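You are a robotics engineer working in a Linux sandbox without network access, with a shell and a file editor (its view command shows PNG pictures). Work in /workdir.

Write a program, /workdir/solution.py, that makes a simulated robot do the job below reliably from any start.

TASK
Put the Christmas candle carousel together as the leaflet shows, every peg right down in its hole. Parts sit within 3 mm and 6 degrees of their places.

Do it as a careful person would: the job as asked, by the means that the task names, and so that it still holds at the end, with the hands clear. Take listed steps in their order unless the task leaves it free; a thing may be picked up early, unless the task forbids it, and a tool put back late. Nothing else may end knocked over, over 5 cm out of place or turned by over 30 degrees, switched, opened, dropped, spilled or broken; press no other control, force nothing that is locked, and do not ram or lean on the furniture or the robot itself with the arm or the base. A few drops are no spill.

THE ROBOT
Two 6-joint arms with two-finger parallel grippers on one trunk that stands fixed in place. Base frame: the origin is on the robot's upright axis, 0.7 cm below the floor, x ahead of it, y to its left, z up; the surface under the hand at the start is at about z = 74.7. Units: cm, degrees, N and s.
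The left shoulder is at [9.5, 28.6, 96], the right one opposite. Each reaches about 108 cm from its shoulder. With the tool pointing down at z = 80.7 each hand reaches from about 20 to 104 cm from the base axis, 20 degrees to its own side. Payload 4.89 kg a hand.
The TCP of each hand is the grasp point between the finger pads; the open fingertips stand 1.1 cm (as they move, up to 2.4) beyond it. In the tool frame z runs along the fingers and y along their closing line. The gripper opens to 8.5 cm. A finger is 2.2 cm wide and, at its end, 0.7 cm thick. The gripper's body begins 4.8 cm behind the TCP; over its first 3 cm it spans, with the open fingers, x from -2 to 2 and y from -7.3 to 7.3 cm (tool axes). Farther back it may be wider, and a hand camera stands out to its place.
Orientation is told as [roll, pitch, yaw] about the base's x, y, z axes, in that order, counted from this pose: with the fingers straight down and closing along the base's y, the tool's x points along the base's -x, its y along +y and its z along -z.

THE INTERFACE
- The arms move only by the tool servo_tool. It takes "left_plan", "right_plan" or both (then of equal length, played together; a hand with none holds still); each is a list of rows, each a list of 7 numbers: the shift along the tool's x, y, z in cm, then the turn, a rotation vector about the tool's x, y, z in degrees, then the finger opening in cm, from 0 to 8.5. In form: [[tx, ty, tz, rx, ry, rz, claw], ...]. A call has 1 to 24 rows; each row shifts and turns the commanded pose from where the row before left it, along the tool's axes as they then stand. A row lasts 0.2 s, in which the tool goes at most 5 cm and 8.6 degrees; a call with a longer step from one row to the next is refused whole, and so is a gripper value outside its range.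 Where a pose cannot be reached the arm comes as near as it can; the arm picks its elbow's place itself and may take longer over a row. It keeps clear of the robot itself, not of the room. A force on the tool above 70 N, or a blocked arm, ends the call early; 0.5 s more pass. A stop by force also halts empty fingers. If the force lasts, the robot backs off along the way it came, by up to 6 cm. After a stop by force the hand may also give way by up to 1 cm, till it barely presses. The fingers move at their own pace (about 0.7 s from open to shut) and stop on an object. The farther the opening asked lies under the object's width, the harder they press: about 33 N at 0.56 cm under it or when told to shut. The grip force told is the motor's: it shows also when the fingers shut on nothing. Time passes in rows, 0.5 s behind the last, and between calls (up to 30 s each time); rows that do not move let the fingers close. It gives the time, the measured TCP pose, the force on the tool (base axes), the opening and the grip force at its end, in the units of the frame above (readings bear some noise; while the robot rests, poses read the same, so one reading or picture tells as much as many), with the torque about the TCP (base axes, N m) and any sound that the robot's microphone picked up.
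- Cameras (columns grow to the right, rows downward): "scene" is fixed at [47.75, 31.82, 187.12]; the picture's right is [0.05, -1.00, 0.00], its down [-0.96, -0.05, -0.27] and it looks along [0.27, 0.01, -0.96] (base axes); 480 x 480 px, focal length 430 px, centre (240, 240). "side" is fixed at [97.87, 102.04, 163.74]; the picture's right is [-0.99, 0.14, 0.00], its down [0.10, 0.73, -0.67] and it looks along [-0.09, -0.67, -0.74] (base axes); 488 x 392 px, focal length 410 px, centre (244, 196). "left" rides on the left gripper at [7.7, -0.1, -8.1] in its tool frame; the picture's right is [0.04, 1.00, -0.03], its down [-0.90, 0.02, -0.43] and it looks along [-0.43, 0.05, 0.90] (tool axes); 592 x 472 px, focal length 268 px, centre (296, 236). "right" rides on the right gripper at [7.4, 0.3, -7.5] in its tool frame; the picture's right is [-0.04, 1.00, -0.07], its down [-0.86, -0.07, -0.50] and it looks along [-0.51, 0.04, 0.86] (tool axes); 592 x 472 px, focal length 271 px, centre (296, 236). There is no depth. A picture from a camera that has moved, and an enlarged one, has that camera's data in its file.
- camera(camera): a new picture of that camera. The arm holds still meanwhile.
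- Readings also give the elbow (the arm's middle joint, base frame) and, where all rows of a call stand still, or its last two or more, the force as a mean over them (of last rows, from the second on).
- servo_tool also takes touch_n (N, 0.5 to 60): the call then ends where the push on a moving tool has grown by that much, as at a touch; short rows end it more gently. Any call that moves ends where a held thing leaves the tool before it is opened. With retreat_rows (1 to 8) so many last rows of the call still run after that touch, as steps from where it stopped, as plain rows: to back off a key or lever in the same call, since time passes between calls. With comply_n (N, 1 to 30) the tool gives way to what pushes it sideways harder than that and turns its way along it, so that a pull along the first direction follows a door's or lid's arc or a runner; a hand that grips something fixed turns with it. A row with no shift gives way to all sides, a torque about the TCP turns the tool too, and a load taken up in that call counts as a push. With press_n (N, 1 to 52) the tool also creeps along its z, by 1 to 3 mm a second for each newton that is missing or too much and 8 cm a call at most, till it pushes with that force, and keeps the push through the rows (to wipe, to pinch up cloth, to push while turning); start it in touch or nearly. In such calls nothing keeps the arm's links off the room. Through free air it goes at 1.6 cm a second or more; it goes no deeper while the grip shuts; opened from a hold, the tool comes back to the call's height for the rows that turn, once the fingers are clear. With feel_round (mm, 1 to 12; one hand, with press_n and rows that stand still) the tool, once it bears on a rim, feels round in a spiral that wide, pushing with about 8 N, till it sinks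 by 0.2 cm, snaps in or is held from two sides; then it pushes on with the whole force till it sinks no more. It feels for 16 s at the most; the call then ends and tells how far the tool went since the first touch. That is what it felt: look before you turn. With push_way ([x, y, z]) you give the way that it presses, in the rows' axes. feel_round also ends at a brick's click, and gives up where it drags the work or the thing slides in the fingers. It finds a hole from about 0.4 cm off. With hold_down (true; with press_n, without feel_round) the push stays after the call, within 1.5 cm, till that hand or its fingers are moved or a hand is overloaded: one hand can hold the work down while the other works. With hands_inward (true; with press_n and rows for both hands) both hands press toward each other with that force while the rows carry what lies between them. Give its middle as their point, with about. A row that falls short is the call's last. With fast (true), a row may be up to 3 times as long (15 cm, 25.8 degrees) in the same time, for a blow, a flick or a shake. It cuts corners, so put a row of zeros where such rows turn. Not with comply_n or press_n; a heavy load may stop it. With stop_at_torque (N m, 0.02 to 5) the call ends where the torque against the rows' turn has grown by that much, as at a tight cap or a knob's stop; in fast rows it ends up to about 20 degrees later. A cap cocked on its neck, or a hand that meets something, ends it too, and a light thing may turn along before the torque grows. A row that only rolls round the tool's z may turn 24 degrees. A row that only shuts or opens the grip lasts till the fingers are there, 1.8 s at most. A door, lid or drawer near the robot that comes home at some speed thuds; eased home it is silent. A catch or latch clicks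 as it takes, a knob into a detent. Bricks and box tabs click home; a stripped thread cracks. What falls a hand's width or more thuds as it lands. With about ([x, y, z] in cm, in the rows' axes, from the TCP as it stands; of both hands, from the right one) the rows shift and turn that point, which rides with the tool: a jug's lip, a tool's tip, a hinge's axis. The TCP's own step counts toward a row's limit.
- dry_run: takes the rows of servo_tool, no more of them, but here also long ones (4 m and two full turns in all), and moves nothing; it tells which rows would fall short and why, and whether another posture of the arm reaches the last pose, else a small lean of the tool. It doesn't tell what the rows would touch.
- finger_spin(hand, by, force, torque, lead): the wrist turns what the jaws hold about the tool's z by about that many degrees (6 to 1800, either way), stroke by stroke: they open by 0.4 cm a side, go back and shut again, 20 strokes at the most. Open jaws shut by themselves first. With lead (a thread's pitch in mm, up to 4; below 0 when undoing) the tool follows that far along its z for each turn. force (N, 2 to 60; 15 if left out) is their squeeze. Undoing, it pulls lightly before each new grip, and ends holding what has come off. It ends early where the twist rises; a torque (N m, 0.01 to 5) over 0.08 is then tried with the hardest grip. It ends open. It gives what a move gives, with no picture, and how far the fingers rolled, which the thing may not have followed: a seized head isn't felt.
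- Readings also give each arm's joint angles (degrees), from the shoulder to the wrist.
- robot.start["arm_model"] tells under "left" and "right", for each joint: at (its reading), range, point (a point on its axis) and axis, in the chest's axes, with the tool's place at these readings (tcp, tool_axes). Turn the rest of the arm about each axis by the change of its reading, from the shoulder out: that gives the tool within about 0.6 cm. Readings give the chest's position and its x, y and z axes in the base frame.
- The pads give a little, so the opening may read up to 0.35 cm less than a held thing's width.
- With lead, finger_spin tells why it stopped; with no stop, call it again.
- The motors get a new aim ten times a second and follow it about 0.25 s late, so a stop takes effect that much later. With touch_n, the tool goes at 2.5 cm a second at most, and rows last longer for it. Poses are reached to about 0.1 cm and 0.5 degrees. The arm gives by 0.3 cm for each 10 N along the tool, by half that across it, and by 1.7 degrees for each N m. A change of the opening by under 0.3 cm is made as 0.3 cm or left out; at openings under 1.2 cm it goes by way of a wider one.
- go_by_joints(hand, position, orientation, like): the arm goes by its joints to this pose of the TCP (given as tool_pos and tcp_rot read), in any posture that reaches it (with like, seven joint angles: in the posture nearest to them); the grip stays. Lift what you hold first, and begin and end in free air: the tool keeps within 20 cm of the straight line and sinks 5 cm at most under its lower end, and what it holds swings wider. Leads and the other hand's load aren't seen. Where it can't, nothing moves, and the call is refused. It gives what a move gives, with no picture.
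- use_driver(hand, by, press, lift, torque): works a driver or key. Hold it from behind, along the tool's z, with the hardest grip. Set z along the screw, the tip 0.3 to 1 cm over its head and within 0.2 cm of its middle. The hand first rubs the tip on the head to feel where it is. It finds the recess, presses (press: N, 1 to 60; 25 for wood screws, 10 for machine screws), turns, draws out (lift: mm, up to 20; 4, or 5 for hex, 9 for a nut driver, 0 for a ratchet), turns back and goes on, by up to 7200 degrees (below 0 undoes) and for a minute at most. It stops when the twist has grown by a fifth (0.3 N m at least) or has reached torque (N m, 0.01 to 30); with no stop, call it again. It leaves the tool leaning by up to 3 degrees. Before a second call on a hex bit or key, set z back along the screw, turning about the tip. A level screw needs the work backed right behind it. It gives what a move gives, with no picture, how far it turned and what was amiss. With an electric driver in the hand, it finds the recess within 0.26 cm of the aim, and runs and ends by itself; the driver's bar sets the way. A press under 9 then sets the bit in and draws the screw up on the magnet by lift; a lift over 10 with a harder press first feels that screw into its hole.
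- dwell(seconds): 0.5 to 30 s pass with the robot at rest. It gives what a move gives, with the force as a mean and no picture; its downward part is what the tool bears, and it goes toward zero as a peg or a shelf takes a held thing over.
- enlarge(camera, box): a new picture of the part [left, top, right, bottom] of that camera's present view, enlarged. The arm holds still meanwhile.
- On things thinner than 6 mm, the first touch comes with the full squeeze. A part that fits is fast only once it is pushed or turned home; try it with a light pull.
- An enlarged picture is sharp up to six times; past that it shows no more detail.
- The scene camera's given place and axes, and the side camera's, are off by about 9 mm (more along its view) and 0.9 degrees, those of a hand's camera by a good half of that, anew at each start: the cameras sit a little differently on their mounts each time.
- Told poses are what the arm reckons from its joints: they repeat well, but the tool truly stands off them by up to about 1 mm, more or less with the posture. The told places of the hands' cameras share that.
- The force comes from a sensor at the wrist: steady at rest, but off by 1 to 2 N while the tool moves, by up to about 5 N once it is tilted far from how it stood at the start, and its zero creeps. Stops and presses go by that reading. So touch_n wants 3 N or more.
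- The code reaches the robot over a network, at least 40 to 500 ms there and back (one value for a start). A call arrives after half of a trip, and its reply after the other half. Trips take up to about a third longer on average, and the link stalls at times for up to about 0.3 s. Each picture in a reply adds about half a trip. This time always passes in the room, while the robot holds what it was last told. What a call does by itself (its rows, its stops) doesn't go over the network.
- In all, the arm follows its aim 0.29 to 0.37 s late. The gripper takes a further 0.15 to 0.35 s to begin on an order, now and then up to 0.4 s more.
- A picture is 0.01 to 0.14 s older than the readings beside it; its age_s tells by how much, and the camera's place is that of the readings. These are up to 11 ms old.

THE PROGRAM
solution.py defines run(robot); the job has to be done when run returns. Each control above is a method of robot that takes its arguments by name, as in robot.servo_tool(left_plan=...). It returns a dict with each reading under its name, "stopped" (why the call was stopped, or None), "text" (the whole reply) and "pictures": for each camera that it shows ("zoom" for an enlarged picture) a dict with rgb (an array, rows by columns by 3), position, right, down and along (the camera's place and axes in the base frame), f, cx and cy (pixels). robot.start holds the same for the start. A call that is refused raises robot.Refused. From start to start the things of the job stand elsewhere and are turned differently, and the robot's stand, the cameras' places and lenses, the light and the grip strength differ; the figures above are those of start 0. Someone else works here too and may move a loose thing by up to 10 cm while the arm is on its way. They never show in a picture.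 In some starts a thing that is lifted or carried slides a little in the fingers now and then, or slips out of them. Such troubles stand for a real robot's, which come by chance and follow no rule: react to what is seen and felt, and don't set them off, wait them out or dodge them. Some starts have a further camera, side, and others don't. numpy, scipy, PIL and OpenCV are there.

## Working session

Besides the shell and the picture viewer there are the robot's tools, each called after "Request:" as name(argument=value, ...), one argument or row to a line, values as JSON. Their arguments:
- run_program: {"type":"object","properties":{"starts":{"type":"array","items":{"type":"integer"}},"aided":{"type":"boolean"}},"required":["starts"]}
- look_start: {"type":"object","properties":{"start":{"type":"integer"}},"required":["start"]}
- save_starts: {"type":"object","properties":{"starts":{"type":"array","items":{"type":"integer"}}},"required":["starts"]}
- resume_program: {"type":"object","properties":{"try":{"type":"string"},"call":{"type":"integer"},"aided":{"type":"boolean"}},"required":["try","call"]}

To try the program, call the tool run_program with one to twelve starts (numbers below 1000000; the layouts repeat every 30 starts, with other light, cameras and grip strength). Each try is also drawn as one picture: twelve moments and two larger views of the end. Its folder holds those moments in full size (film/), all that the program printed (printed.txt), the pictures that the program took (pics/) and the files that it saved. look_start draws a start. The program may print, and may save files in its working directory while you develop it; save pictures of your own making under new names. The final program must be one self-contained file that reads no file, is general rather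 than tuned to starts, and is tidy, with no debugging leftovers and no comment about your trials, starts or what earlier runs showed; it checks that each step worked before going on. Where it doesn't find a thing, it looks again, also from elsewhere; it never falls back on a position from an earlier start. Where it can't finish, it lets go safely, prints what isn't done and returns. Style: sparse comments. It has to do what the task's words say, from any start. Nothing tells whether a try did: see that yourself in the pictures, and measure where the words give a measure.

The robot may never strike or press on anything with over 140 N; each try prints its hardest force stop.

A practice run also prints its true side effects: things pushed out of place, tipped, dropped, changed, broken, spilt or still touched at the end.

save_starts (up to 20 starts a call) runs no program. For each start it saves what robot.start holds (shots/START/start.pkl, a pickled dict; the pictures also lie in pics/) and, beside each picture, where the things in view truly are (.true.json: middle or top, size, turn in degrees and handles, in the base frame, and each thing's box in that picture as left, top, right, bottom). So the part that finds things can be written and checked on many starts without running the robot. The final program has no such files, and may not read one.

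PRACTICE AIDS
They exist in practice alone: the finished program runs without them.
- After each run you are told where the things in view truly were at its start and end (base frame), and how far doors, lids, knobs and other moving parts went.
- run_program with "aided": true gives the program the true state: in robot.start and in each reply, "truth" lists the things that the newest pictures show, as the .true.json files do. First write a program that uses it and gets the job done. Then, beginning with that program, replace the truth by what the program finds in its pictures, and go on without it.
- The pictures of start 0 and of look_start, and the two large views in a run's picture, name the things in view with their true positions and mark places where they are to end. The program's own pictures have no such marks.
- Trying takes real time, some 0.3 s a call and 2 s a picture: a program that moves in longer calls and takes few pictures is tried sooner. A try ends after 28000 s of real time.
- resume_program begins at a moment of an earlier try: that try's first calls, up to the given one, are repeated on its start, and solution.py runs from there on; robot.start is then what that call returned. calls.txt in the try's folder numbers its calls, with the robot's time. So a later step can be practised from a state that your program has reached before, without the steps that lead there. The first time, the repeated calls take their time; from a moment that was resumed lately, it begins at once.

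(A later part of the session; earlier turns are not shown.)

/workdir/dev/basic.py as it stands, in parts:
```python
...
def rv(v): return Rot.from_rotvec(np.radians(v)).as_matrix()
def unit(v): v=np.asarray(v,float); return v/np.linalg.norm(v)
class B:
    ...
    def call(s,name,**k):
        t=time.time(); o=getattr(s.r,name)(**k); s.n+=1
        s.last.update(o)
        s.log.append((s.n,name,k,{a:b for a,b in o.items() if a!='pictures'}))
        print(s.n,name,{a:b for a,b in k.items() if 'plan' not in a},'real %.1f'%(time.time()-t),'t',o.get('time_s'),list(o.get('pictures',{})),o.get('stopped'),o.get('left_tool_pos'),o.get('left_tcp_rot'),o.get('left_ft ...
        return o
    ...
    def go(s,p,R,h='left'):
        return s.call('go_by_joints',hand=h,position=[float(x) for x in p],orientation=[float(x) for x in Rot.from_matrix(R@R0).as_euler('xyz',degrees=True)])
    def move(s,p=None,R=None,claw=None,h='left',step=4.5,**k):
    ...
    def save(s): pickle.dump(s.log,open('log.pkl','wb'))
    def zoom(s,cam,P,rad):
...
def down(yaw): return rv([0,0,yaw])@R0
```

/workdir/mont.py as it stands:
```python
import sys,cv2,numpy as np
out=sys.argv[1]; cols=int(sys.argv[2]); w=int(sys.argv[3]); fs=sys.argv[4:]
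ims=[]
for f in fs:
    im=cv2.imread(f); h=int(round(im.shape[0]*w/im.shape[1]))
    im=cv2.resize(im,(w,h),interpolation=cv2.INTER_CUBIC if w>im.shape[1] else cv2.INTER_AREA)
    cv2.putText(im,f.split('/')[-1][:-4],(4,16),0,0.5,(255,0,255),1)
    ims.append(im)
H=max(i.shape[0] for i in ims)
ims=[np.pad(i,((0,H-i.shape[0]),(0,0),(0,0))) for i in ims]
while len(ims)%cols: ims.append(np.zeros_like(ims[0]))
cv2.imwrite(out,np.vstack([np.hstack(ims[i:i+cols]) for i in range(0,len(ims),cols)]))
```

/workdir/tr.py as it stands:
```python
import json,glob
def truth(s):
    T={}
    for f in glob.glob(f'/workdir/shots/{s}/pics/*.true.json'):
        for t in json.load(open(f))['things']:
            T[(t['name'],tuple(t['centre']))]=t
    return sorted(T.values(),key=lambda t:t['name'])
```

View /workdir/v/a.png

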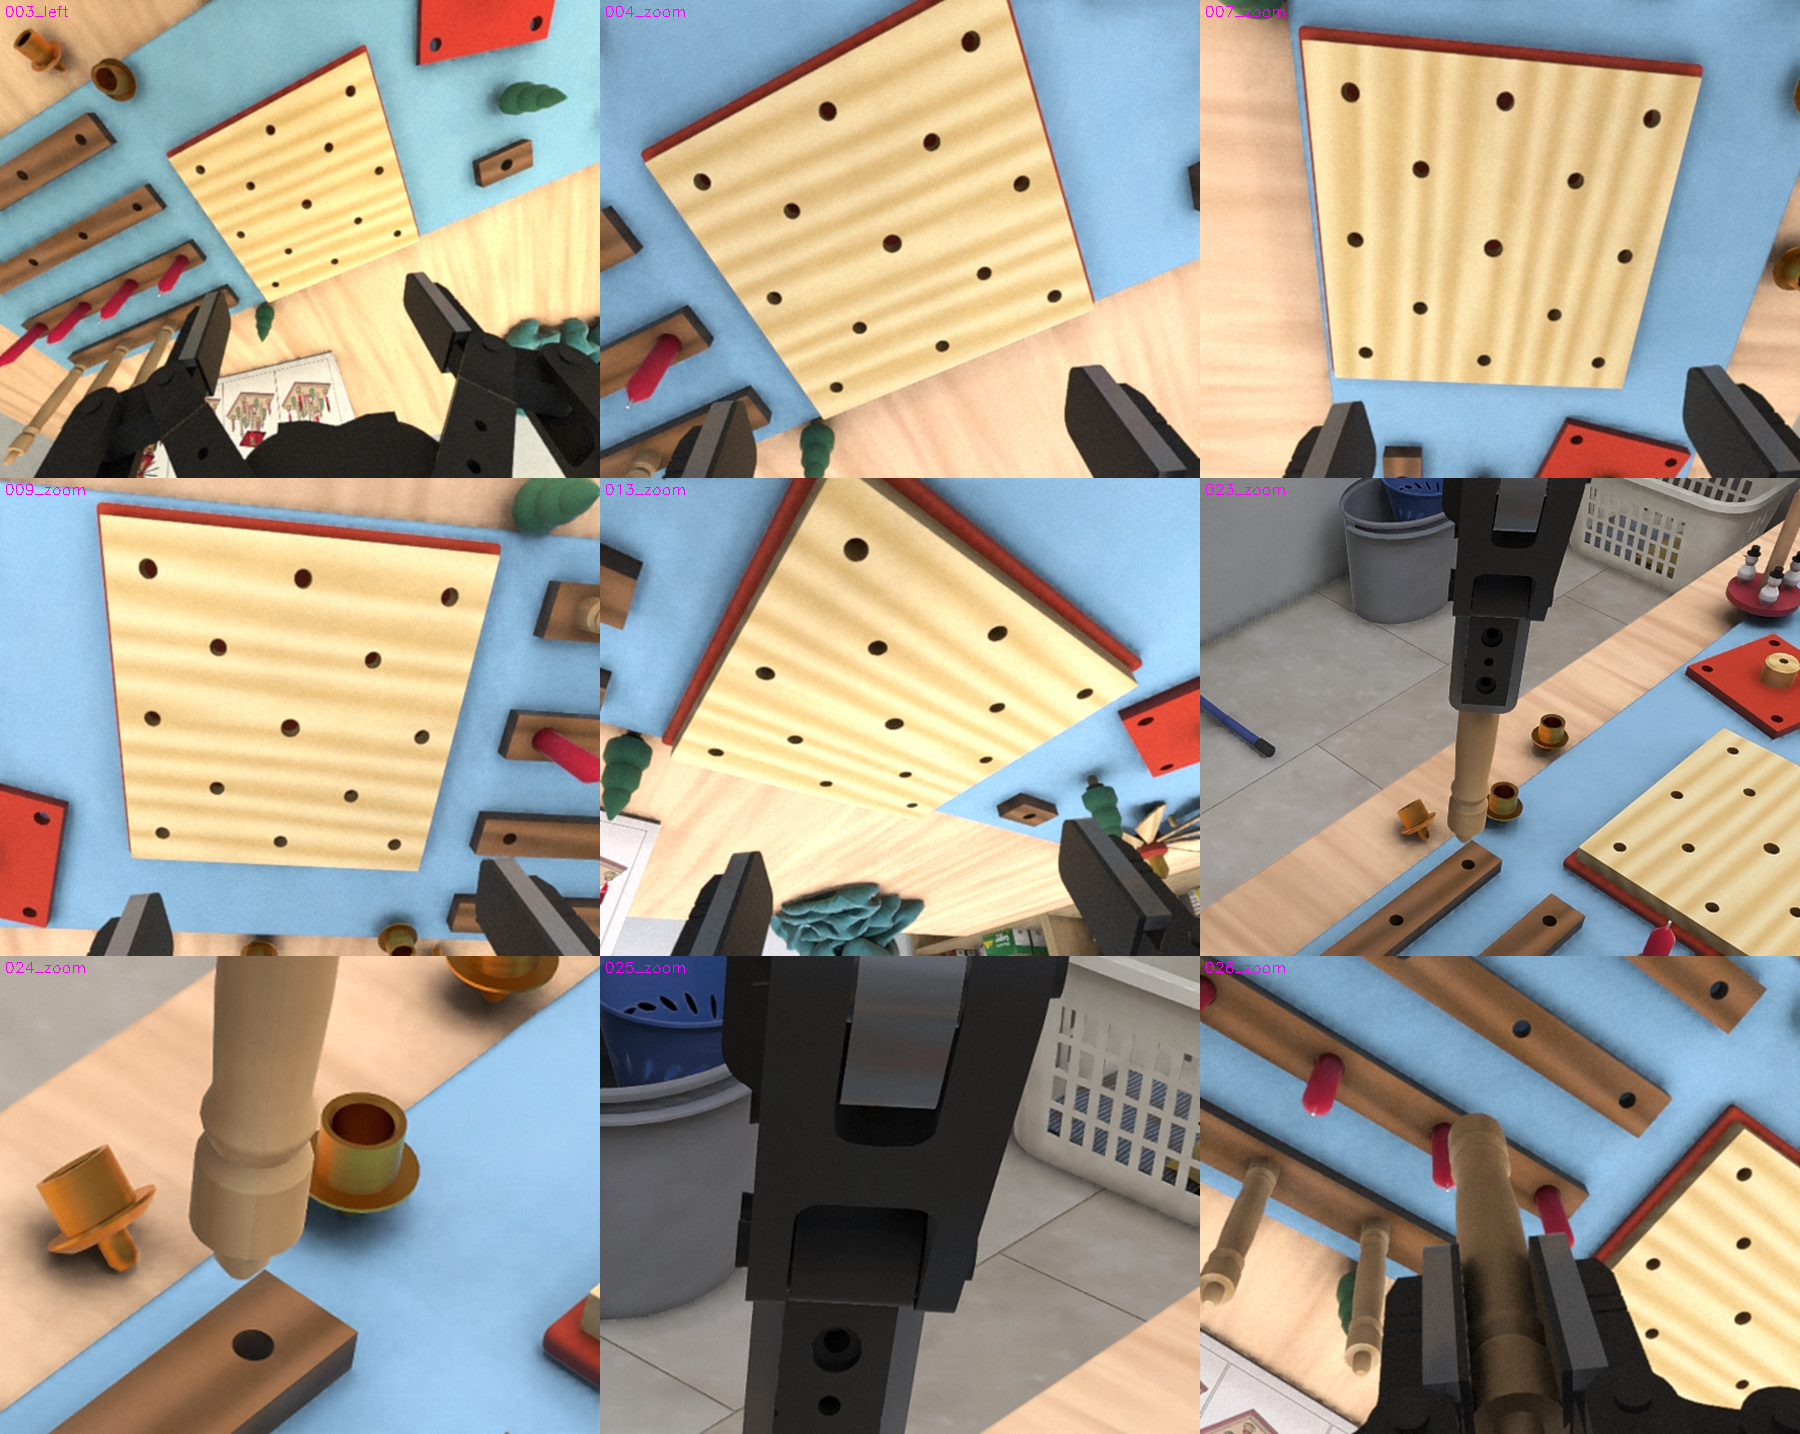

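View /workdir/runs/004_start5/film.png

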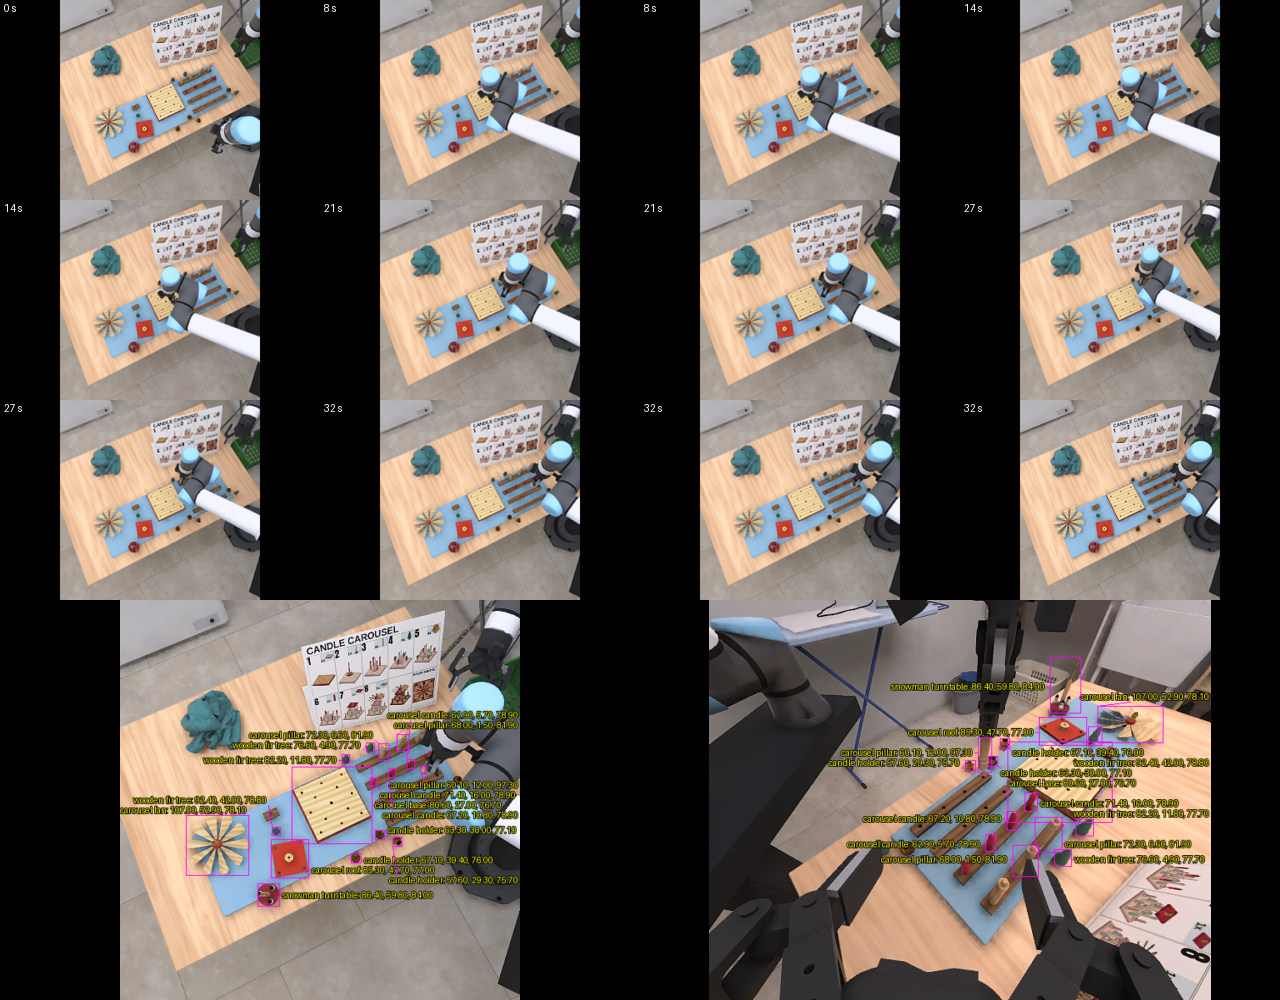

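```bash
cd /workdir; cat > dev/cal0.py <<'E'
import cv2,json,glob,pickle,numpy as np
from scipy.optimize import least_squares
from scipy.spatial.transform import Rotation as Rot
def load(f):
    c=json.load(open(f[:-3]+'json')); c['rgb']=cv2.imread(f)[:,:,::-1]; c['A']=np.array([c['right'],c['down'],c['along']]); c['position']=np.array(c['position']); return c
def proj(c,P,d=np.zeros(6)):
    q=Rot.from_rotvec(d[3:]).apply((P-c['position'])@c['A'].T+d[:3]); return q[:,:2]/q[:,2:]*c['f']+[c['cx'],c['cy']]
def holes(c):
    g=c['rgb'][:,:,1].astype('f4'); bg=cv2.morphologyEx(cv2.GaussianBlur(g,(0,0),1),cv2.MORPH_CLOSE,np.ones((31,31)))
    r=g/bg; n,l,st,ce=cv2.connectedComponentsWithStats(((r<0.68)&(bg>150)).astype('u1')); o=[]
    for i in range(1,n):
        if 8<st[i,4]<900:
            m=cv2.dilate((l==i).astype('u1'),np.ones((3,3)))>0; w=np.clip((0.85-r[m])/0.3,0,1); y,x=np.nonzero(m); o.append([(x*w).sum()/w.sum()+.5,(y*w).sum()/w.sum()+.5,w.sum()])
    return np.array(o)
def pat(a,b,c): return np.array([[0,0],[a,a],[-a,a],[-a,-a],[a,-a],[b,0],[0,b],[-b,0],[0,-b],[c,c],[-c,c],[-c,-c],[c,-c]])
def H(x): return Rot.from_euler('z',x[3],degrees=True).apply(np.c_[pat(*x[4:7]),np.zeros(13)])+x[:3]
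if __name__=='__main__':
    C=[load(f'runs/004_start5/pics/{n}.png') for n in('003_left','004_zoom','007_zoom','009_zoom','013_zoom')]
    x=np.r_[80.6,27,77.7,-130,4,7.4,7.2,np.zeros(6)]
    D=[holes(c) for c in C]
    for it in range(4):
        M=[]
        for c,d in zip(C,D):
            u=proj(c,H(x),x[7:]); j=np.linalg.norm(d[:,:2]-u[0],axis=1).argmin(); u+=d[j,:2]-u[0]
            M.append(d[np.linalg.norm(u[:,None]-d[:,:2],axis=2).argmin(1)])
        f=lambda x:np.concatenate([(proj(c,H(x),x[7:])-m[:,:2]).ravel() for c,m in zip(C,M)])
        r=least_squares(f,x,loss='soft_l1'); x=r.x
    print(x.round(4),np.abs(r.fun).reshape(5,-1).mean(1), np.sqrt(np.diag(np.linalg.inv(r.jac.T@r.jac)))*.2)
    for c,m in zip(C,M):
        v=H(x)-c['position']; z=v@c['A'][2]; print((2*np.sqrt(m[:,2]*z**3/c['f']**2/abs(v[:,2])/np.pi)).round(2))
E
python3 dev/cal0.py; python3 -c "
from tr import *
import numpy as np,collections
R=collections.defaultdict(list)
for s in range(30):
    T=truth(s); b=[t for t in T if 'base' in t['name']][0]['size'][0]
    for t in T: R[t['name']].append(np.array(t['size'])/b*19)
for k,v in R.items(): print(k,np.mean(v,0).round(3),np.std(v,0).round(3))
"
```

```text
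[ 8.055940e+01  2.709810e+01  7.757590e+01 -1.299759e+02  3.772700e+00
  7.080900e+00  6.887500e+00 -1.982000e-01  3.417000e-01  9.034000e-01
  2.900000e-03 -7.200000e-03 -1.900000e-02] [0.07976071 0.154261   0.20753193 0.15818565 0.07154977] [0.00278997 0.00171486 0.01103023 0.10435179 0.01659984 0.03118988
 0.03030358 0.02574575 0.02725755 0.10942235 0.00063541 0.00121807
 0.00148239]
[0.97 0.78 0.78 0.8  0.81 0.77 0.8  0.82 0.8  0.81 0.76 0.8  0.77]
[0.99 0.82 0.81 0.81 0.82 0.8  0.82 0.81 0.81 0.83 0.79 0.8  0.8 ]
[0.99 0.81 0.81 0.82 0.81 0.79 0.81 0.83 0.81 0.8  0.8  0.82 0.79]
[0.99 0.8  0.81 0.82 0.82 0.79 0.8  0.81 0.81 0.8  0.79 0.81 0.79]
[0.97 0.79 0.77 0.79 0.8  0.79 0.79 0.79 0.79 0.79 0.73 0.78 0.77]
candle holder [2.881 2.881 2.684] [0.025 0.025 0.024]
carousel base [19.    19.     1.917] [0.    0.    0.031]
carousel candle [1.347 1.347 6.335] [0.028 0.028 0.024]
carousel fan [18.807 18.45   4.798] [0.025 0.045 0.027]
carousel pillar [ 1.5    1.5   12.001] [0.032 0.032 0.041]
carousel roof [9.983 9.983 2.491] [0.031 0.031 0.027]
snowman turntable [ 6.529  6.529 16.649] [0.027 0.027 0.037]
wooden fir tree [2.401 2.401 6.145] [0.029 0.029 0.029]
```

```bash
cd /workdir; cat dev/basic.py - > solution.py <<'E'
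def frame(z,x):
    z=unit(z); x=unit(np.array(x,float)-z*(z@x)); return np.array([x,np.cross(z,x),z]).T
def run(robot):
    b=B(robot); C=np.array([80.6,27,77.6])
    for p,R in (([80,27,86],down(0)),([80,27,104],down(0)),([72,27,85],rv([0,-35,0])@down(0)),([80,37,90],rv([-35,0,0])@down(90)),([74,27,90],rv([0,-30,0])@down(130)),([80,27,92],down(0)),([80,27,92],down(-110))):
        b.move(p,R); b.zoom('left',C,11)
    b.move([58,50,112],down(-90))
    for p,R in (([60,5,100],rv([0,0,45])@rv([0,-25,0])@down(0)),([70,16,97],rv([0,0,45])@rv([0,-35,0])@down(90)),([70,16,97],rv([0,0,45])@rv([0,-35,0])@down(0)),([66,10,103],rv([0,0,45])@rv([0,-30,0])@down(-100))):
        b.move(p,R,h='right'); b.zoom('right',C,11)
    b.move([60,-8,110],frame([0.5,0.866,0],[-1,0,0]),h='right') if 0 else None
    b.go([52,-4,110],frame([0.5,0.866,0],[1,0,0]),h='right')
    S=np.array([56,15,113.])
    b.move(S,down(-90)); b.call('camera',camera='right')
    for w in (8.5,4,1.4):
        b.move(claw=w); b.zoom('right',S+[0,0,3],8)
    b.move(S-[0,0,8],down(0)); b.zoom('right',S,13)
    b.move(S-[0,0,8],down(-90)); b.zoom('right',S,13)
    def show(P,R,w,zs,lift=108):
        P=np.array(P,float)
        b.move([P[0]-6*R[0,2],P[1],max(P[2]+10,96)],R,claw=w); b.move(P,R); b.move(claw=0); b.zoom('left',P+2*R[:,2],5); b.move([P[0],P[1],P[2]+6]); b.move([P[0]-6*R[0,2],P[1],lift])
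        Rs=rv([0,0,-90])@R if abs(R[2,2])>.99 else R
        for dz,rad in zs:
            b.move([56,15,110+dz],Rs); b.zoom('right',[56,15,110],rad)
        return R
    def put(P,R,w,top=96):
        P=np.array(P,float)
        b.move([P[0],P[1],108],R); b.move(P+[0,0,2],R); b.move(P+[0,0,1.5],R); b.move(P-[0,0,.5],R,step=.3,touch_n=6); b.call('dwell',seconds=.5); b.move(claw=w); b.call('camera',camera='left'); b.move([P[0],P[1],top],R)
    Hh=lambda x,y:np.array([80.56,27.1,0])+rv([0,0,-130])@[x,y,0]
    show([86.4,59.8,88.5],down(0),4,[(4.5,9),(11,3.5),(7,3),(3,3),(-1,3)]); put(Hh(0,0)+[0,0,89.1],down(0),4,98)
    show([76.5,11.7,86.5],down(0),4,[(4.5,7),(9,2.5),(1,2.5)]); put(Hh(3.77,3.77)+[0,0,87.1],down(0),4,98)
    show([92.4,42,80.],down(0),4,[(1.2,3.5)]); put(Hh(0,-7.08)+[0,0,80.8],down(0),4,100)
    show([63.3,30,79.6],down(0),4,[(2.5,2.5)]); put(Hh(6.89,-6.89)+[0,0,80.4],down(0),4,100)
    show([71.4,16,82],down(0),4,[(3,3.5)]); put(Hh(6.89,-6.89)+[0,0,84.1],down(0),4,100)
    show([85.3,47.7,79.3],down(0),4.5,[(2.3,6)]); put([85.3,47.7,79.3],down(0),4.5,100)
    b.move([97,51,86],rv([0,0,12])@rv([0,-35,0])@down(0)); b.zoom('left',[107,52.9,78.5],10);b.zoom('left',[107,52.9,78.5],4)
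    b.save()
E
```

```text
(no output)
```

Request:
run_program(
  starts=[5],
  aided=true,
)

```text
start 5: the program ran to its end; ended at 216 s after 147 calls; force stops 0; side effects: none; picture: runs/005_start5/film.png
truly, at the start (base frame, cm): carousel fan middle [107.0, 52.9, 78.1], turned -156.0 degrees; carousel roof middle [85.3, 47.7, 77.0], turned 35.0 degrees; snowman turntable middle [86.4, 59.8, 84.0], turned 19.0 degrees; carousel base middle [80.6, 27.0, 76.7], turned -130.0 degrees; carousel pillar middle [76.5, 11.7, 81.9], turned -51.0 degrees; candle holder middle [67.1, 39.4, 76.0], turned -160.0 degrees; carousel candle middle [71.4, 16.0, 78.9], turned 2.0 degrees; wooden fir tree middle [92.4, 42.0, 78.8], turned -99.0 degrees; carousel pillar middle [72.3, 6.6, 81.9], turned 157.0 degrees; candle holder middle [63.3, 30.0, 77.1], turned 83.0 degrees; carousel candle middle [67.2, 10.8, 78.9], turned -32.0 degrees; wooden fir tree middle [76.6, 4.9, 77.7], turned 111.0 degrees; carousel pillar middle [68.0, 1.5, 81.9], turned -130.0 degrees; candle holder middle [57.6, 29.3, 75.7], turned -25.0 degrees; carousel candle middle [62.9, 5.7, 78.9], turned -83.0 degrees; wooden fir tree middle [82.2, 11.8, 77.7], turned 53.0 degrees
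truly, at the end (base frame, cm): carousel fan middle [107.0, 52.9, 78.1], turned -156.0 degrees; carousel roof middle [85.2, 47.6, 77.0], turned 23.0 degrees; snowman turntable middle [80.6, 27.0, 84.9], turned 19.0 degrees; carousel base middle [80.6, 27.0, 76.7], turned -130.0 degrees; carousel pillar middle [81.1, 21.7, 82.6], turned -50.0 degrees; candle holder middle [67.1, 39.4, 76.0], turned -160.0 degrees; carousel candle middle [70.9, 26.2, 81.2], turned 1.0 degrees; wooden fir tree middle [75.1, 31.6, 79.8], turned -95.0 degrees; carousel pillar middle [72.3, 6.6, 81.9], turned 157.0 degrees; candle holder middle [70.8, 26.2, 78.1], turned 78.0 degrees; carousel candle middle [67.2, 10.8, 78.9], turned -32.0 degrees; wooden fir tree middle [76.6, 4.9, 77.7], turned 111.0 degrees; carousel pillar middle [68.0, 1.5, 81.9], turned -130.0 degrees; candle holder middle [57.6, 29.3, 75.7], turned -25.0 degrees; carousel candle middle [62.9, 5.7, 78.9], turned -83.0 degrees; wooden fir tree middle [82.2, 11.8, 77.7], turned 53.0 degrees
.0, -0.1, -0.1] [0.3, 0.0, 0.5] 4.05 0.1
127 camera {'camera': 'left'} real 0.6 t None ['left'] None None None None None None
128 servo_tool {} real 1.4 t 187.7 [] None [70.86, 26.3, 100.03] [0.0, -0.2, -0.1] [0.1, -0.3, -0.3] 4.05 0.0
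129 servo_tool {} real 1.9 t 189.8 [] None [85.25, 47.7, 95.99] [-0.2, 0.1, -0.1] [0.1, -0.1, 0.5] 4.55 0.0
130 servo_tool {} real 1.4 t 191.4 [] None [85.36, 47.74, 79.22] [0.0, 0.0, -0.1] [0.2, -0.2, 0.3] 4.55 0.0
131 servo_tool {} real 2.7 t 193.0 [] None [85.35, 47.74, 79.21] [-0.1, -0.1, -0.1] [-0.3, 0.3, 0.6] 2.6 53.6
132 enlarge {'camera': 'left', 'box': [210, 174, 421, 385]} real 0.9 t None ['zoom'] None None None None None None
133 servo_tool {} real 2.3 t 194.4 [] None [85.26, 47.64, 85.25] [-0.1, 0.0, -0.1] [0.3, -0.4, -1.1] 2.6 53.6
134 servo_tool {} real 2.5 t 196.5 [] None [85.34, 47.63, 107.98] [-0.1, 0.0, -0.1] [0.2, 0.0, -1.0] 2.55 53.7
135 servo_tool {} real 4.5 t 199.7 [] None [56.12, 14.87, 112.25] [0.0, 0.4, -89.7] [0.0, 0.2, -0.7] 2.45 53.4
136 enlarge {'camera': 'right', 'box': [258, 209, 357, 308]} real 0.9 t None ['zoom'] None None None None None None
137 servo_tool {} real 4.8 t 203.2 [] None [85.39, 47.63, 107.92] [-0.2, 0.0, 0.0] [-0.3, -0.1, -0.5] 2.45 54.4
138 servo_tool {} real 2.9 t 205.2 [] None [85.27, 47.7, 81.27] [-0.1, -0.2, 0.0] [0.2, -0.4, -0.1] 2.45 54.3
139 servo_tool {} real 1.4 t 206.2 [] None [85.28, 47.71, 80.8] [0.3, 0.1, 0.0] [0.0, -0.4, -0.4] 2.45 52.9
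140 servo_tool {'touch_n': 6} real 4.5 t 208.6 [] stopped in row 7 (left hand): the force on the tool changed by as much as was asked; the commanded pose now lies on the row's line, as far along as the tool got [85.29, 47.65, 79.21] [-0.1, -0.1, 0.0] [-0.4, -0.5, 0.9] 2.45 53.3
141 dwell {'seconds': 0.5} real 2.9 t 209.8 [] None [85.28, 47.65, 79.21] [-0.1, -0.1, 0.0] [-0.1, -0.5, 0.8] 2.45 54.3
142 servo_tool {} real 2.0 t 211.2 [] None [85.29, 47.65, 79.21] [-0.1, -0.1, 0.0] [-0.1, 0.0, 0.4] 4.47 0.1
143 camera {'camera': 'left'} real 0.8 t None ['left'] None None None None None None
144 servo_tool {} real 1.4 t 213.3 [] None [85.35, 47.71, 100.0] [-0.1, -0.1, 0.0] [-0.1, 0.0, -0.5] 4.47 0.1
145 servo_tool {} real 1.5 t 215.4 [] None [96.96, 50.99, 85.99] [0.3, -34.8, 11.8] [-1.6, -0.1, -0.1] 4.47 0.1
146 enlarge {'camera': 'left', 'box': [192, 136, 416, 360]} real 0.6 t None ['zoom'] None None None None None None
147 enlarge {'camera': 'left', 'box': [259, 203, 349, 293]} real 0.6 t None ['zoom'] None None None None None None
```

```bash
cd /workdir; d=$(ls -d runs/* | tail -1); grep -B1 -A2 touch_n $d/printed.txt | cut -c1-260; ls $d/pics/*png | wc -l; python3 mont.py v/a.png 7 280 $d/pics/*zoom.png
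```

```text
55 servo_tool {} real 1.2 t 80.8 [] None [80.52, 27.03, 90.58] [0.1, 0.3, -0.2] [0.1, -0.1, 0.3] 0.55 51.0
56 servo_tool {'touch_n': 6} real 4.1 t 83.0 [] stopped in row 7 (left hand): the force on the tool changed by as much as was asked; the commanded pose now lies on the row's line, as far along as the tool got [80.59, 27.07, 89.38] [0.1, 0.2, -0.2] [0.6, -0.1, 
57 dwell {'seconds': 0.5} real 2.5 t 84.2 [] None [80.59, 27.07, 89.38] [0.1, 0.2, -0.2] [0.7, 0.1, 0.3] 0.55 52.0
58 servo_tool {} real 2.3 t 85.6 [] None [80.58, 27.06, 89.38] [0.3, -0.2, -0.2] [-0.2, -0.3, 0.5] 4.0 0.0
--
75 servo_tool {} real 1.2 t 107.6 [] None [81.0, 21.81, 88.63] [-0.1, 0.4, 0.0] [0.1, -0.1, 0.1] 1.45 53.7
76 servo_tool {'touch_n': 6} real 4.4 t 109.8 [] stopped in row 7 (left hand): the force on the tool changed by as much as was asked; the commanded pose now lies on the row's line, as far along as the tool got [81.06, 21.76, 87.3] [0.1, 0.0, 0.0] [0.5, -0.2, 1
77 dwell {'seconds': 0.5} real 2.7 t 111.0 [] None [81.07, 21.76, 87.3] [0.1, 0.0, 0.0] [0.2, -0.2, 0.5] 1.45 53.4
78 servo_tool {} real 3.1 t 112.4 [] None [81.06, 21.77, 87.3] [-0.3, -0.2, 0.0] [-0.2, -0.1, 0.2] 4.0 0.0
--
91 servo_tool {} real 2.4 t 132.5 [] None [75.15, 31.56, 82.9] [-0.5, 0.5, -0.1] [-3.8, -2.6, 14.0] 1.8 53.4
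92 servo_tool {'touch_n': 6} real 3.0 t 133.8 [] stopped in row 3 (left hand): the force on the tool changed by as much as was asked; the commanded pose now lies on the row's line, as far along as the tool got [75.24, 31.63, 82.75] [-0.5, 0.4, -0.1] [0.1, -0.4
93 dwell {'seconds': 0.5} real 1.6 t 135.0 [] None [75.22, 31.62, 82.84] [-0.3, -0.1, -0.1] [0.0, 0.0, -0.2] 1.8 54.1
94 servo_tool {} real 2.3 t 136.4 [] None [75.22, 31.62, 82.84] [-0.3, -0.1, -0.1] [-0.4, 0.0, -0.3] 4.0 0.2
--
107 servo_tool {} real 1.6 t 156.3 [] None [70.82, 26.27, 81.89] [0.0, 0.1, 0.2] [0.1, -0.1, -0.2] 1.85 53.2
108 servo_tool {'touch_n': 6} real 4.8 t 158.4 [] stopped in row 7 (left hand): the force on the tool changed by as much as was asked; the commanded pose now lies on the row's line, as far along as the tool got [70.9, 26.2, 80.48] [0.1, 0.0, -0.2] [-0.3, -0.9,
109 dwell {'seconds': 0.5} real 3.0 t 159.6 [] None [70.9, 26.2, 80.48] [0.1, 0.0, -0.2] [0.1, -0.5, 0.5] 1.85 53.6
110 servo_tool {} real 2.3 t 161.0 [] None [70.84, 26.3, 80.49] [0.1, 0.0, -0.2] [0.4, -0.3, 0.2] 4.05 0.1
--
123 servo_tool {} real 1.2 t 180.8 [] None [70.82, 26.31, 85.67] [0.2, 0.3, 0.4] [0.5, 0.0, 0.4] 1.32 54.0
124 servo_tool {'touch_n': 6} real 4.7 t 183.0 [] stopped in row 7 (left hand): the force on the tool changed by as much as was asked; the commanded pose now lies on the row's line, as far along as the tool got [70.9, 26.2, 84.3] [0.0, -0.1, -0.1] [-0.1, 0.0, 
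125 dwell {'seconds': 0.5} real 3.9 t 184.2 [] None [70.9, 26.2, 84.3] [0.0, -0.1, -0.1] [0.2, 0.2, 0.4] 1.32 53.5
126 servo_tool {} real 3.1 t 185.9 [] None [70.9, 26.2, 84.3] [0.0, -0.1, -0.1] [0.3, 0.0, 0.5] 4.05 0.1
--
139 servo_tool {} real 1.4 t 206.2 [] None [85.28, 47.71, 80.8] [0.3, 0.1, 0.0] [0.0, -0.4, -0.4] 2.45 52.9
140 servo_tool {'touch_n': 6} real 4.5 t 208.6 [] stopped in row 7 (left hand): the force on the tool changed by as much as was asked; the commanded pose now lies on the row's line, as far along as the tool got [85.29, 47.65, 79.21] [-0.1, -0.1, 0.0] [-0.4, -0
141 dwell {'seconds': 0.5} real 2.9 t 209.8 [] None [85.28, 47.65, 79.21] [-0.1, -0.1, 0.0] [-0.1, -0.5, 0.8] 2.45 54.3
142 servo_tool {} real 2.0 t 211.2 [] None [85.29, 47.65, 79.21] [-0.1, -0.1, 0.0] [-0.1, 0.0, 0.4] 4.47 0.1
47
```

View /workdir/v/a.png

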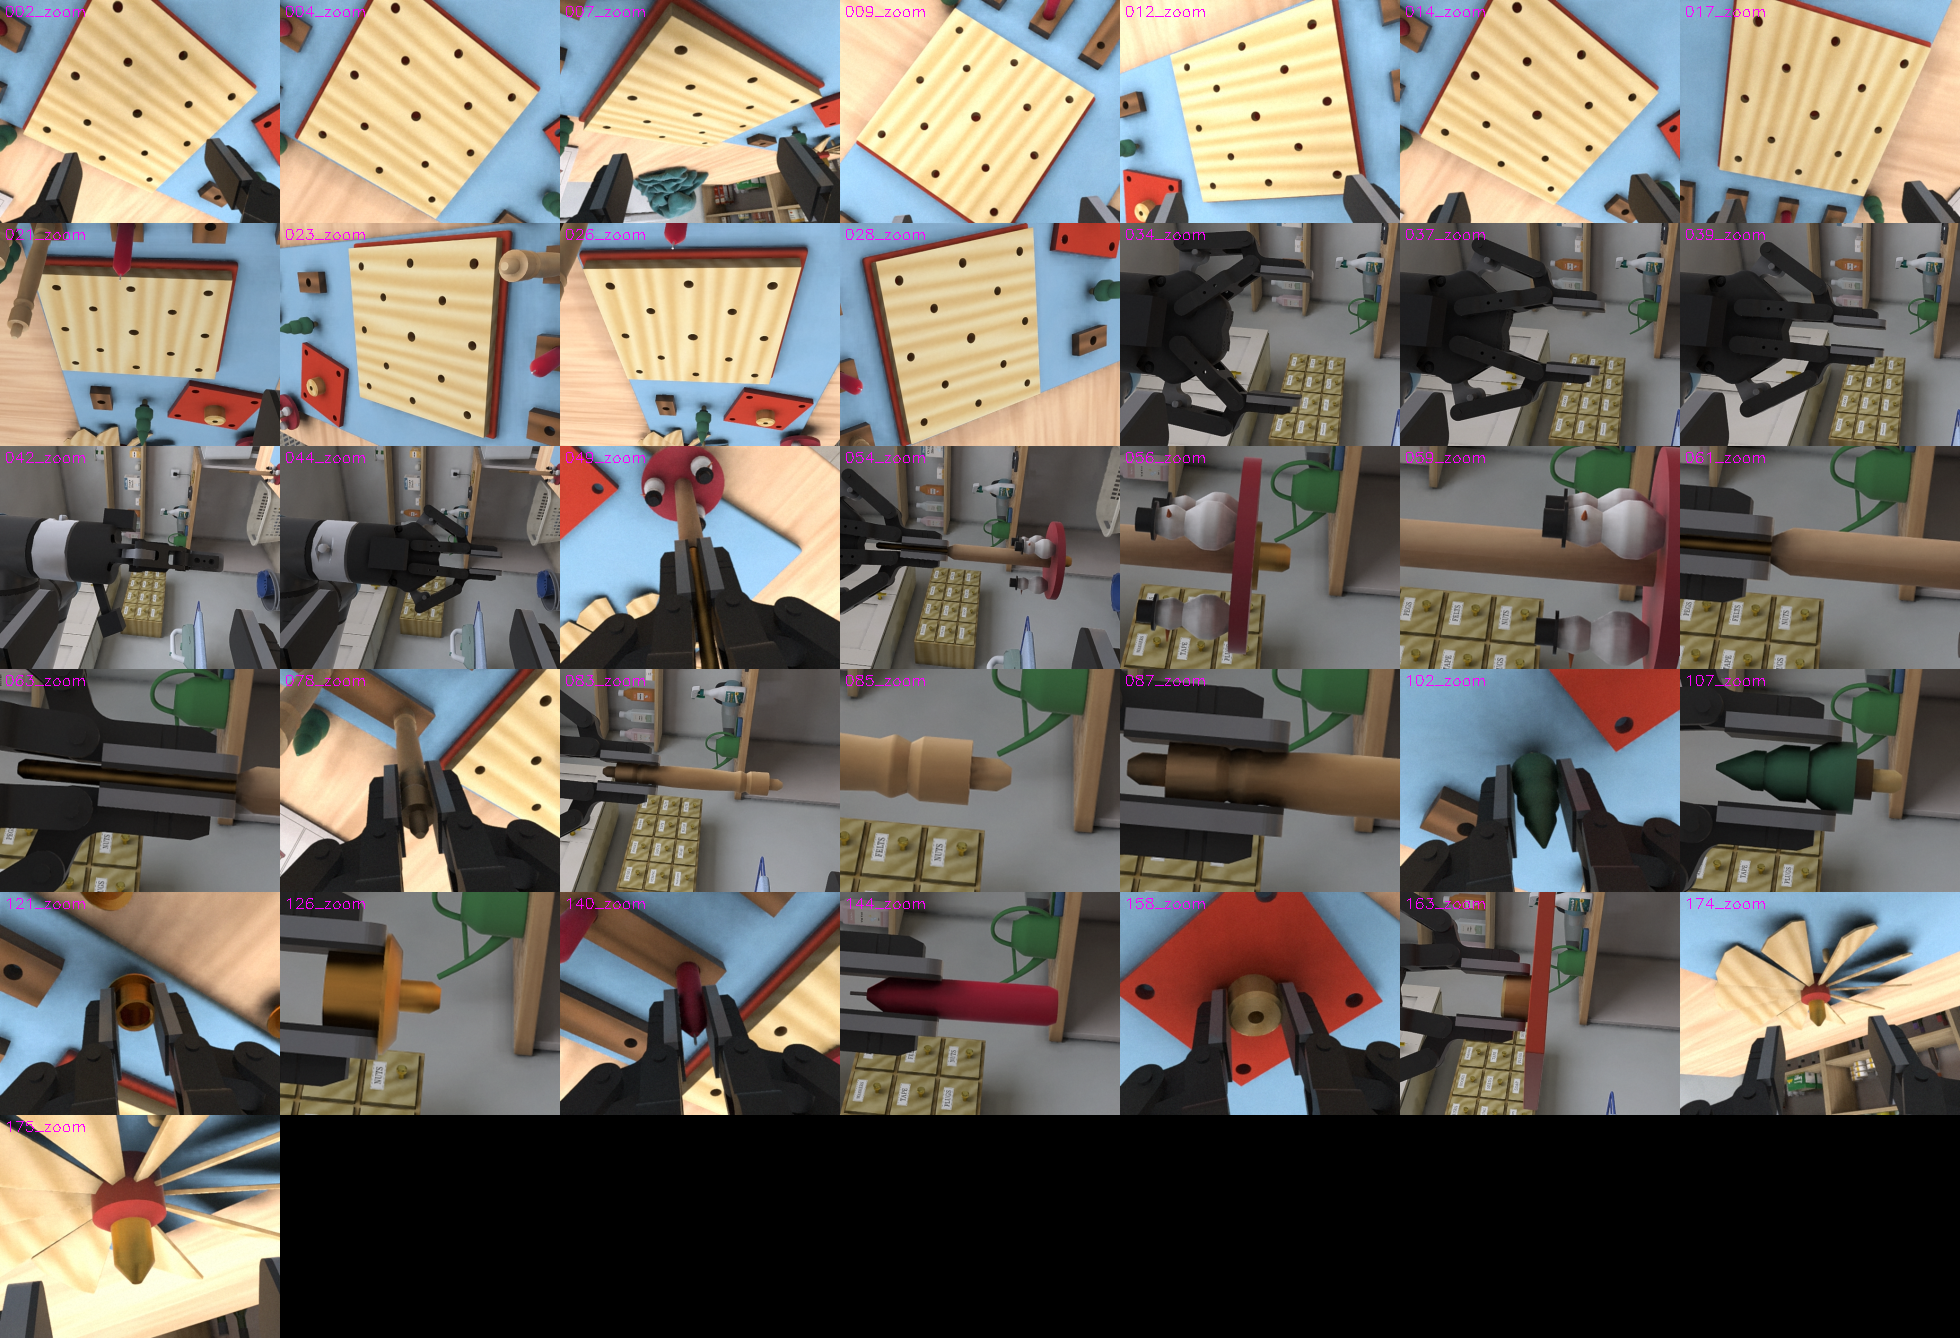

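```bash
cd /workdir; cat > dev/cal1.py <<'E'
import sys; sys.path.insert(0,'dev')
from cal0 import *
R0=np.diag([-1.,1,-1])
fs=sorted(glob.glob('runs/005_start5/pics/*zoom.png'))
log=pickle.load(open('runs/005_start5/log.pkl','rb')); last={}; ST=[]
for n,name,k,o in log:
    last.update(o)
    if name=='enlarge': ST.append(dict(last))
C=[load(f) for f in fs[:11]]
x=np.r_[80.6,27,77.6,-130,3.77,7.08,6.89,-.2,.34,.9,.003,-.007,-.019,np.zeros(6)]
D=[holes(c) for c in C]
dd=lambda x,i:x[7:13] if i<7 else x[13:19]
for it in range(4):
    M=[]
    for i,(c,d) in enumerate(zip(C,D)):
        u=proj(c,H(x),dd(x,i)); j=np.linalg.norm(d[:,:2]-u[0],axis=1).argmin(); u+=d[j,:2]-u[0]
        e=np.linalg.norm(u[:,None]-d[:,:2],axis=2)
        M.append((d[e.argmin(1)],e.min(1)<(15 if it<2 else 3)))
    f=lambda x:np.concatenate([(proj(c,H(x),dd(x,i))-m[0][:,:2])[m[1]].ravel() for i,(c,m) in enumerate(zip(C,M))])
    r=least_squares(f,x,loss='soft_l1'); x=r.x
print(x.round(4),np.abs(r.fun).mean(),[m[1].sum() for m in M])
def rect(i,z0,z1,yr,k,ax=1):
    c=load(fs[i]); s=ST[i]; R=Rot.from_euler('xyz',s['left_tcp_rot'],degrees=True).as_matrix()@R0
    Z,Y=np.meshgrid(np.arange(z0,z1,1/k),np.arange(-yr,yr,1/k))
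    P=np.array(s['left_tool_pos'])+Z.reshape(-1,1)*R[:,2]+Y.reshape(-1,1)*R[:,ax]
    u=(proj(c,P,x[13:19])-.5).reshape(*Z.shape,2).astype('f4')
    im=cv2.remap(((c['rgb'][:,:,::-1]/255.)**.55*255).astype('u1'),u[...,0],u[...,1],cv2.INTER_CUBIC)
    g=im.copy()
    st=.5 if k>70 else 1
    for z in np.arange(np.ceil(z0),z1,st): cv2.line(g,(int(round((z-z0)*k)),0),(int(round((z-z0)*k)),9999),(255,255,0),1)
    for y in np.arange(np.ceil(-yr),yr,st): cv2.line(g,(0,int(round((y+yr)*k))),(9999,int(round((y+yr)*k))),(255,255,0),1)
    im=cv2.addWeighted(im,.7,g,.3,0)
    for z in np.arange(np.ceil(z0),z1): cv2.putText(im,'%d'%z,(int((z-z0)*k),12),0,.45,(0,255,255))
    for y in np.arange(np.ceil(-yr),yr): cv2.putText(im,'%d'%y,(0,int((y+yr)*k)),0,.45,(0,255,255))
    print(i,fs[i][-12:],s['left_width'])
    return im
def stack(rows):
    rows=[np.hstack([np.pad(i,((0,max(j.shape[0] for j in r)-i.shape[0]),(0,0),(0,0))) for i in r]) for r in rows]
    W=max(r.shape[1] for r in rows); return np.vstack([np.pad(r,((0,0),(0,W-r.shape[1]),(0,0))) for r in rows])
cv2.imwrite('v/a.png',stack([[rect(18,7,14,3.5,100),rect(20,0,6,2,100),rect(21,-5,0,2,100)],[rect(25,-3,4,1.5,100),rect(24,5,12,1.5,100)],[rect(27,-3,5,2,100),rect(29,0,5,2,100)],[rect(31,-1,7,2,100),rect(33,0,5,2,100)]]))
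cv2.imwrite('v/b.png',stack([[rect(11,-12,3,8,40),rect(12,-12,3,8,40),rect(13,-12,3,8,40)],[rect(14,-22,3,11,40,0),rect(15,-17,3,11,40)]]))
E
python3 dev/cal1.py
```

```text
[ 8.055930e+01  2.711380e+01  7.766110e+01 -1.299444e+02  3.781400e+00
  7.096700e+00  6.903800e+00 -1.787000e-01  2.279000e-01  1.040100e+00
  6.000000e-04 -8.400000e-03 -1.880000e-02 -7.940000e-01 -4.620000e-02
  1.259900e+00 -0.000000e+00  1.200000e-03  1.400000e-03] 0.3453018621306291 [np.int64(13), np.int64(13), np.int64(13), np.int64(13), np.int64(13), np.int64(13), np.int64(13), np.int64(13), np.int64(13), np.int64(13), np.int64(13)]
18 056_zoom.png 0.55
20 061_zoom.png 0.55
21 063_zoom.png 0.55
25 087_zoom.png 1.45
24 085_zoom.png 1.45
27 107_zoom.png 2.33
29 126_zoom.png 1.88
31 144_zoom.png 1.32
33 163_zoom.png 2.45
11 034_zoom.png 8.53
12 037_zoom.png 4.0
13 039_zoom.png 1.4
14 042_zoom.png 1.4
15 044_zoom.png 1.4
```

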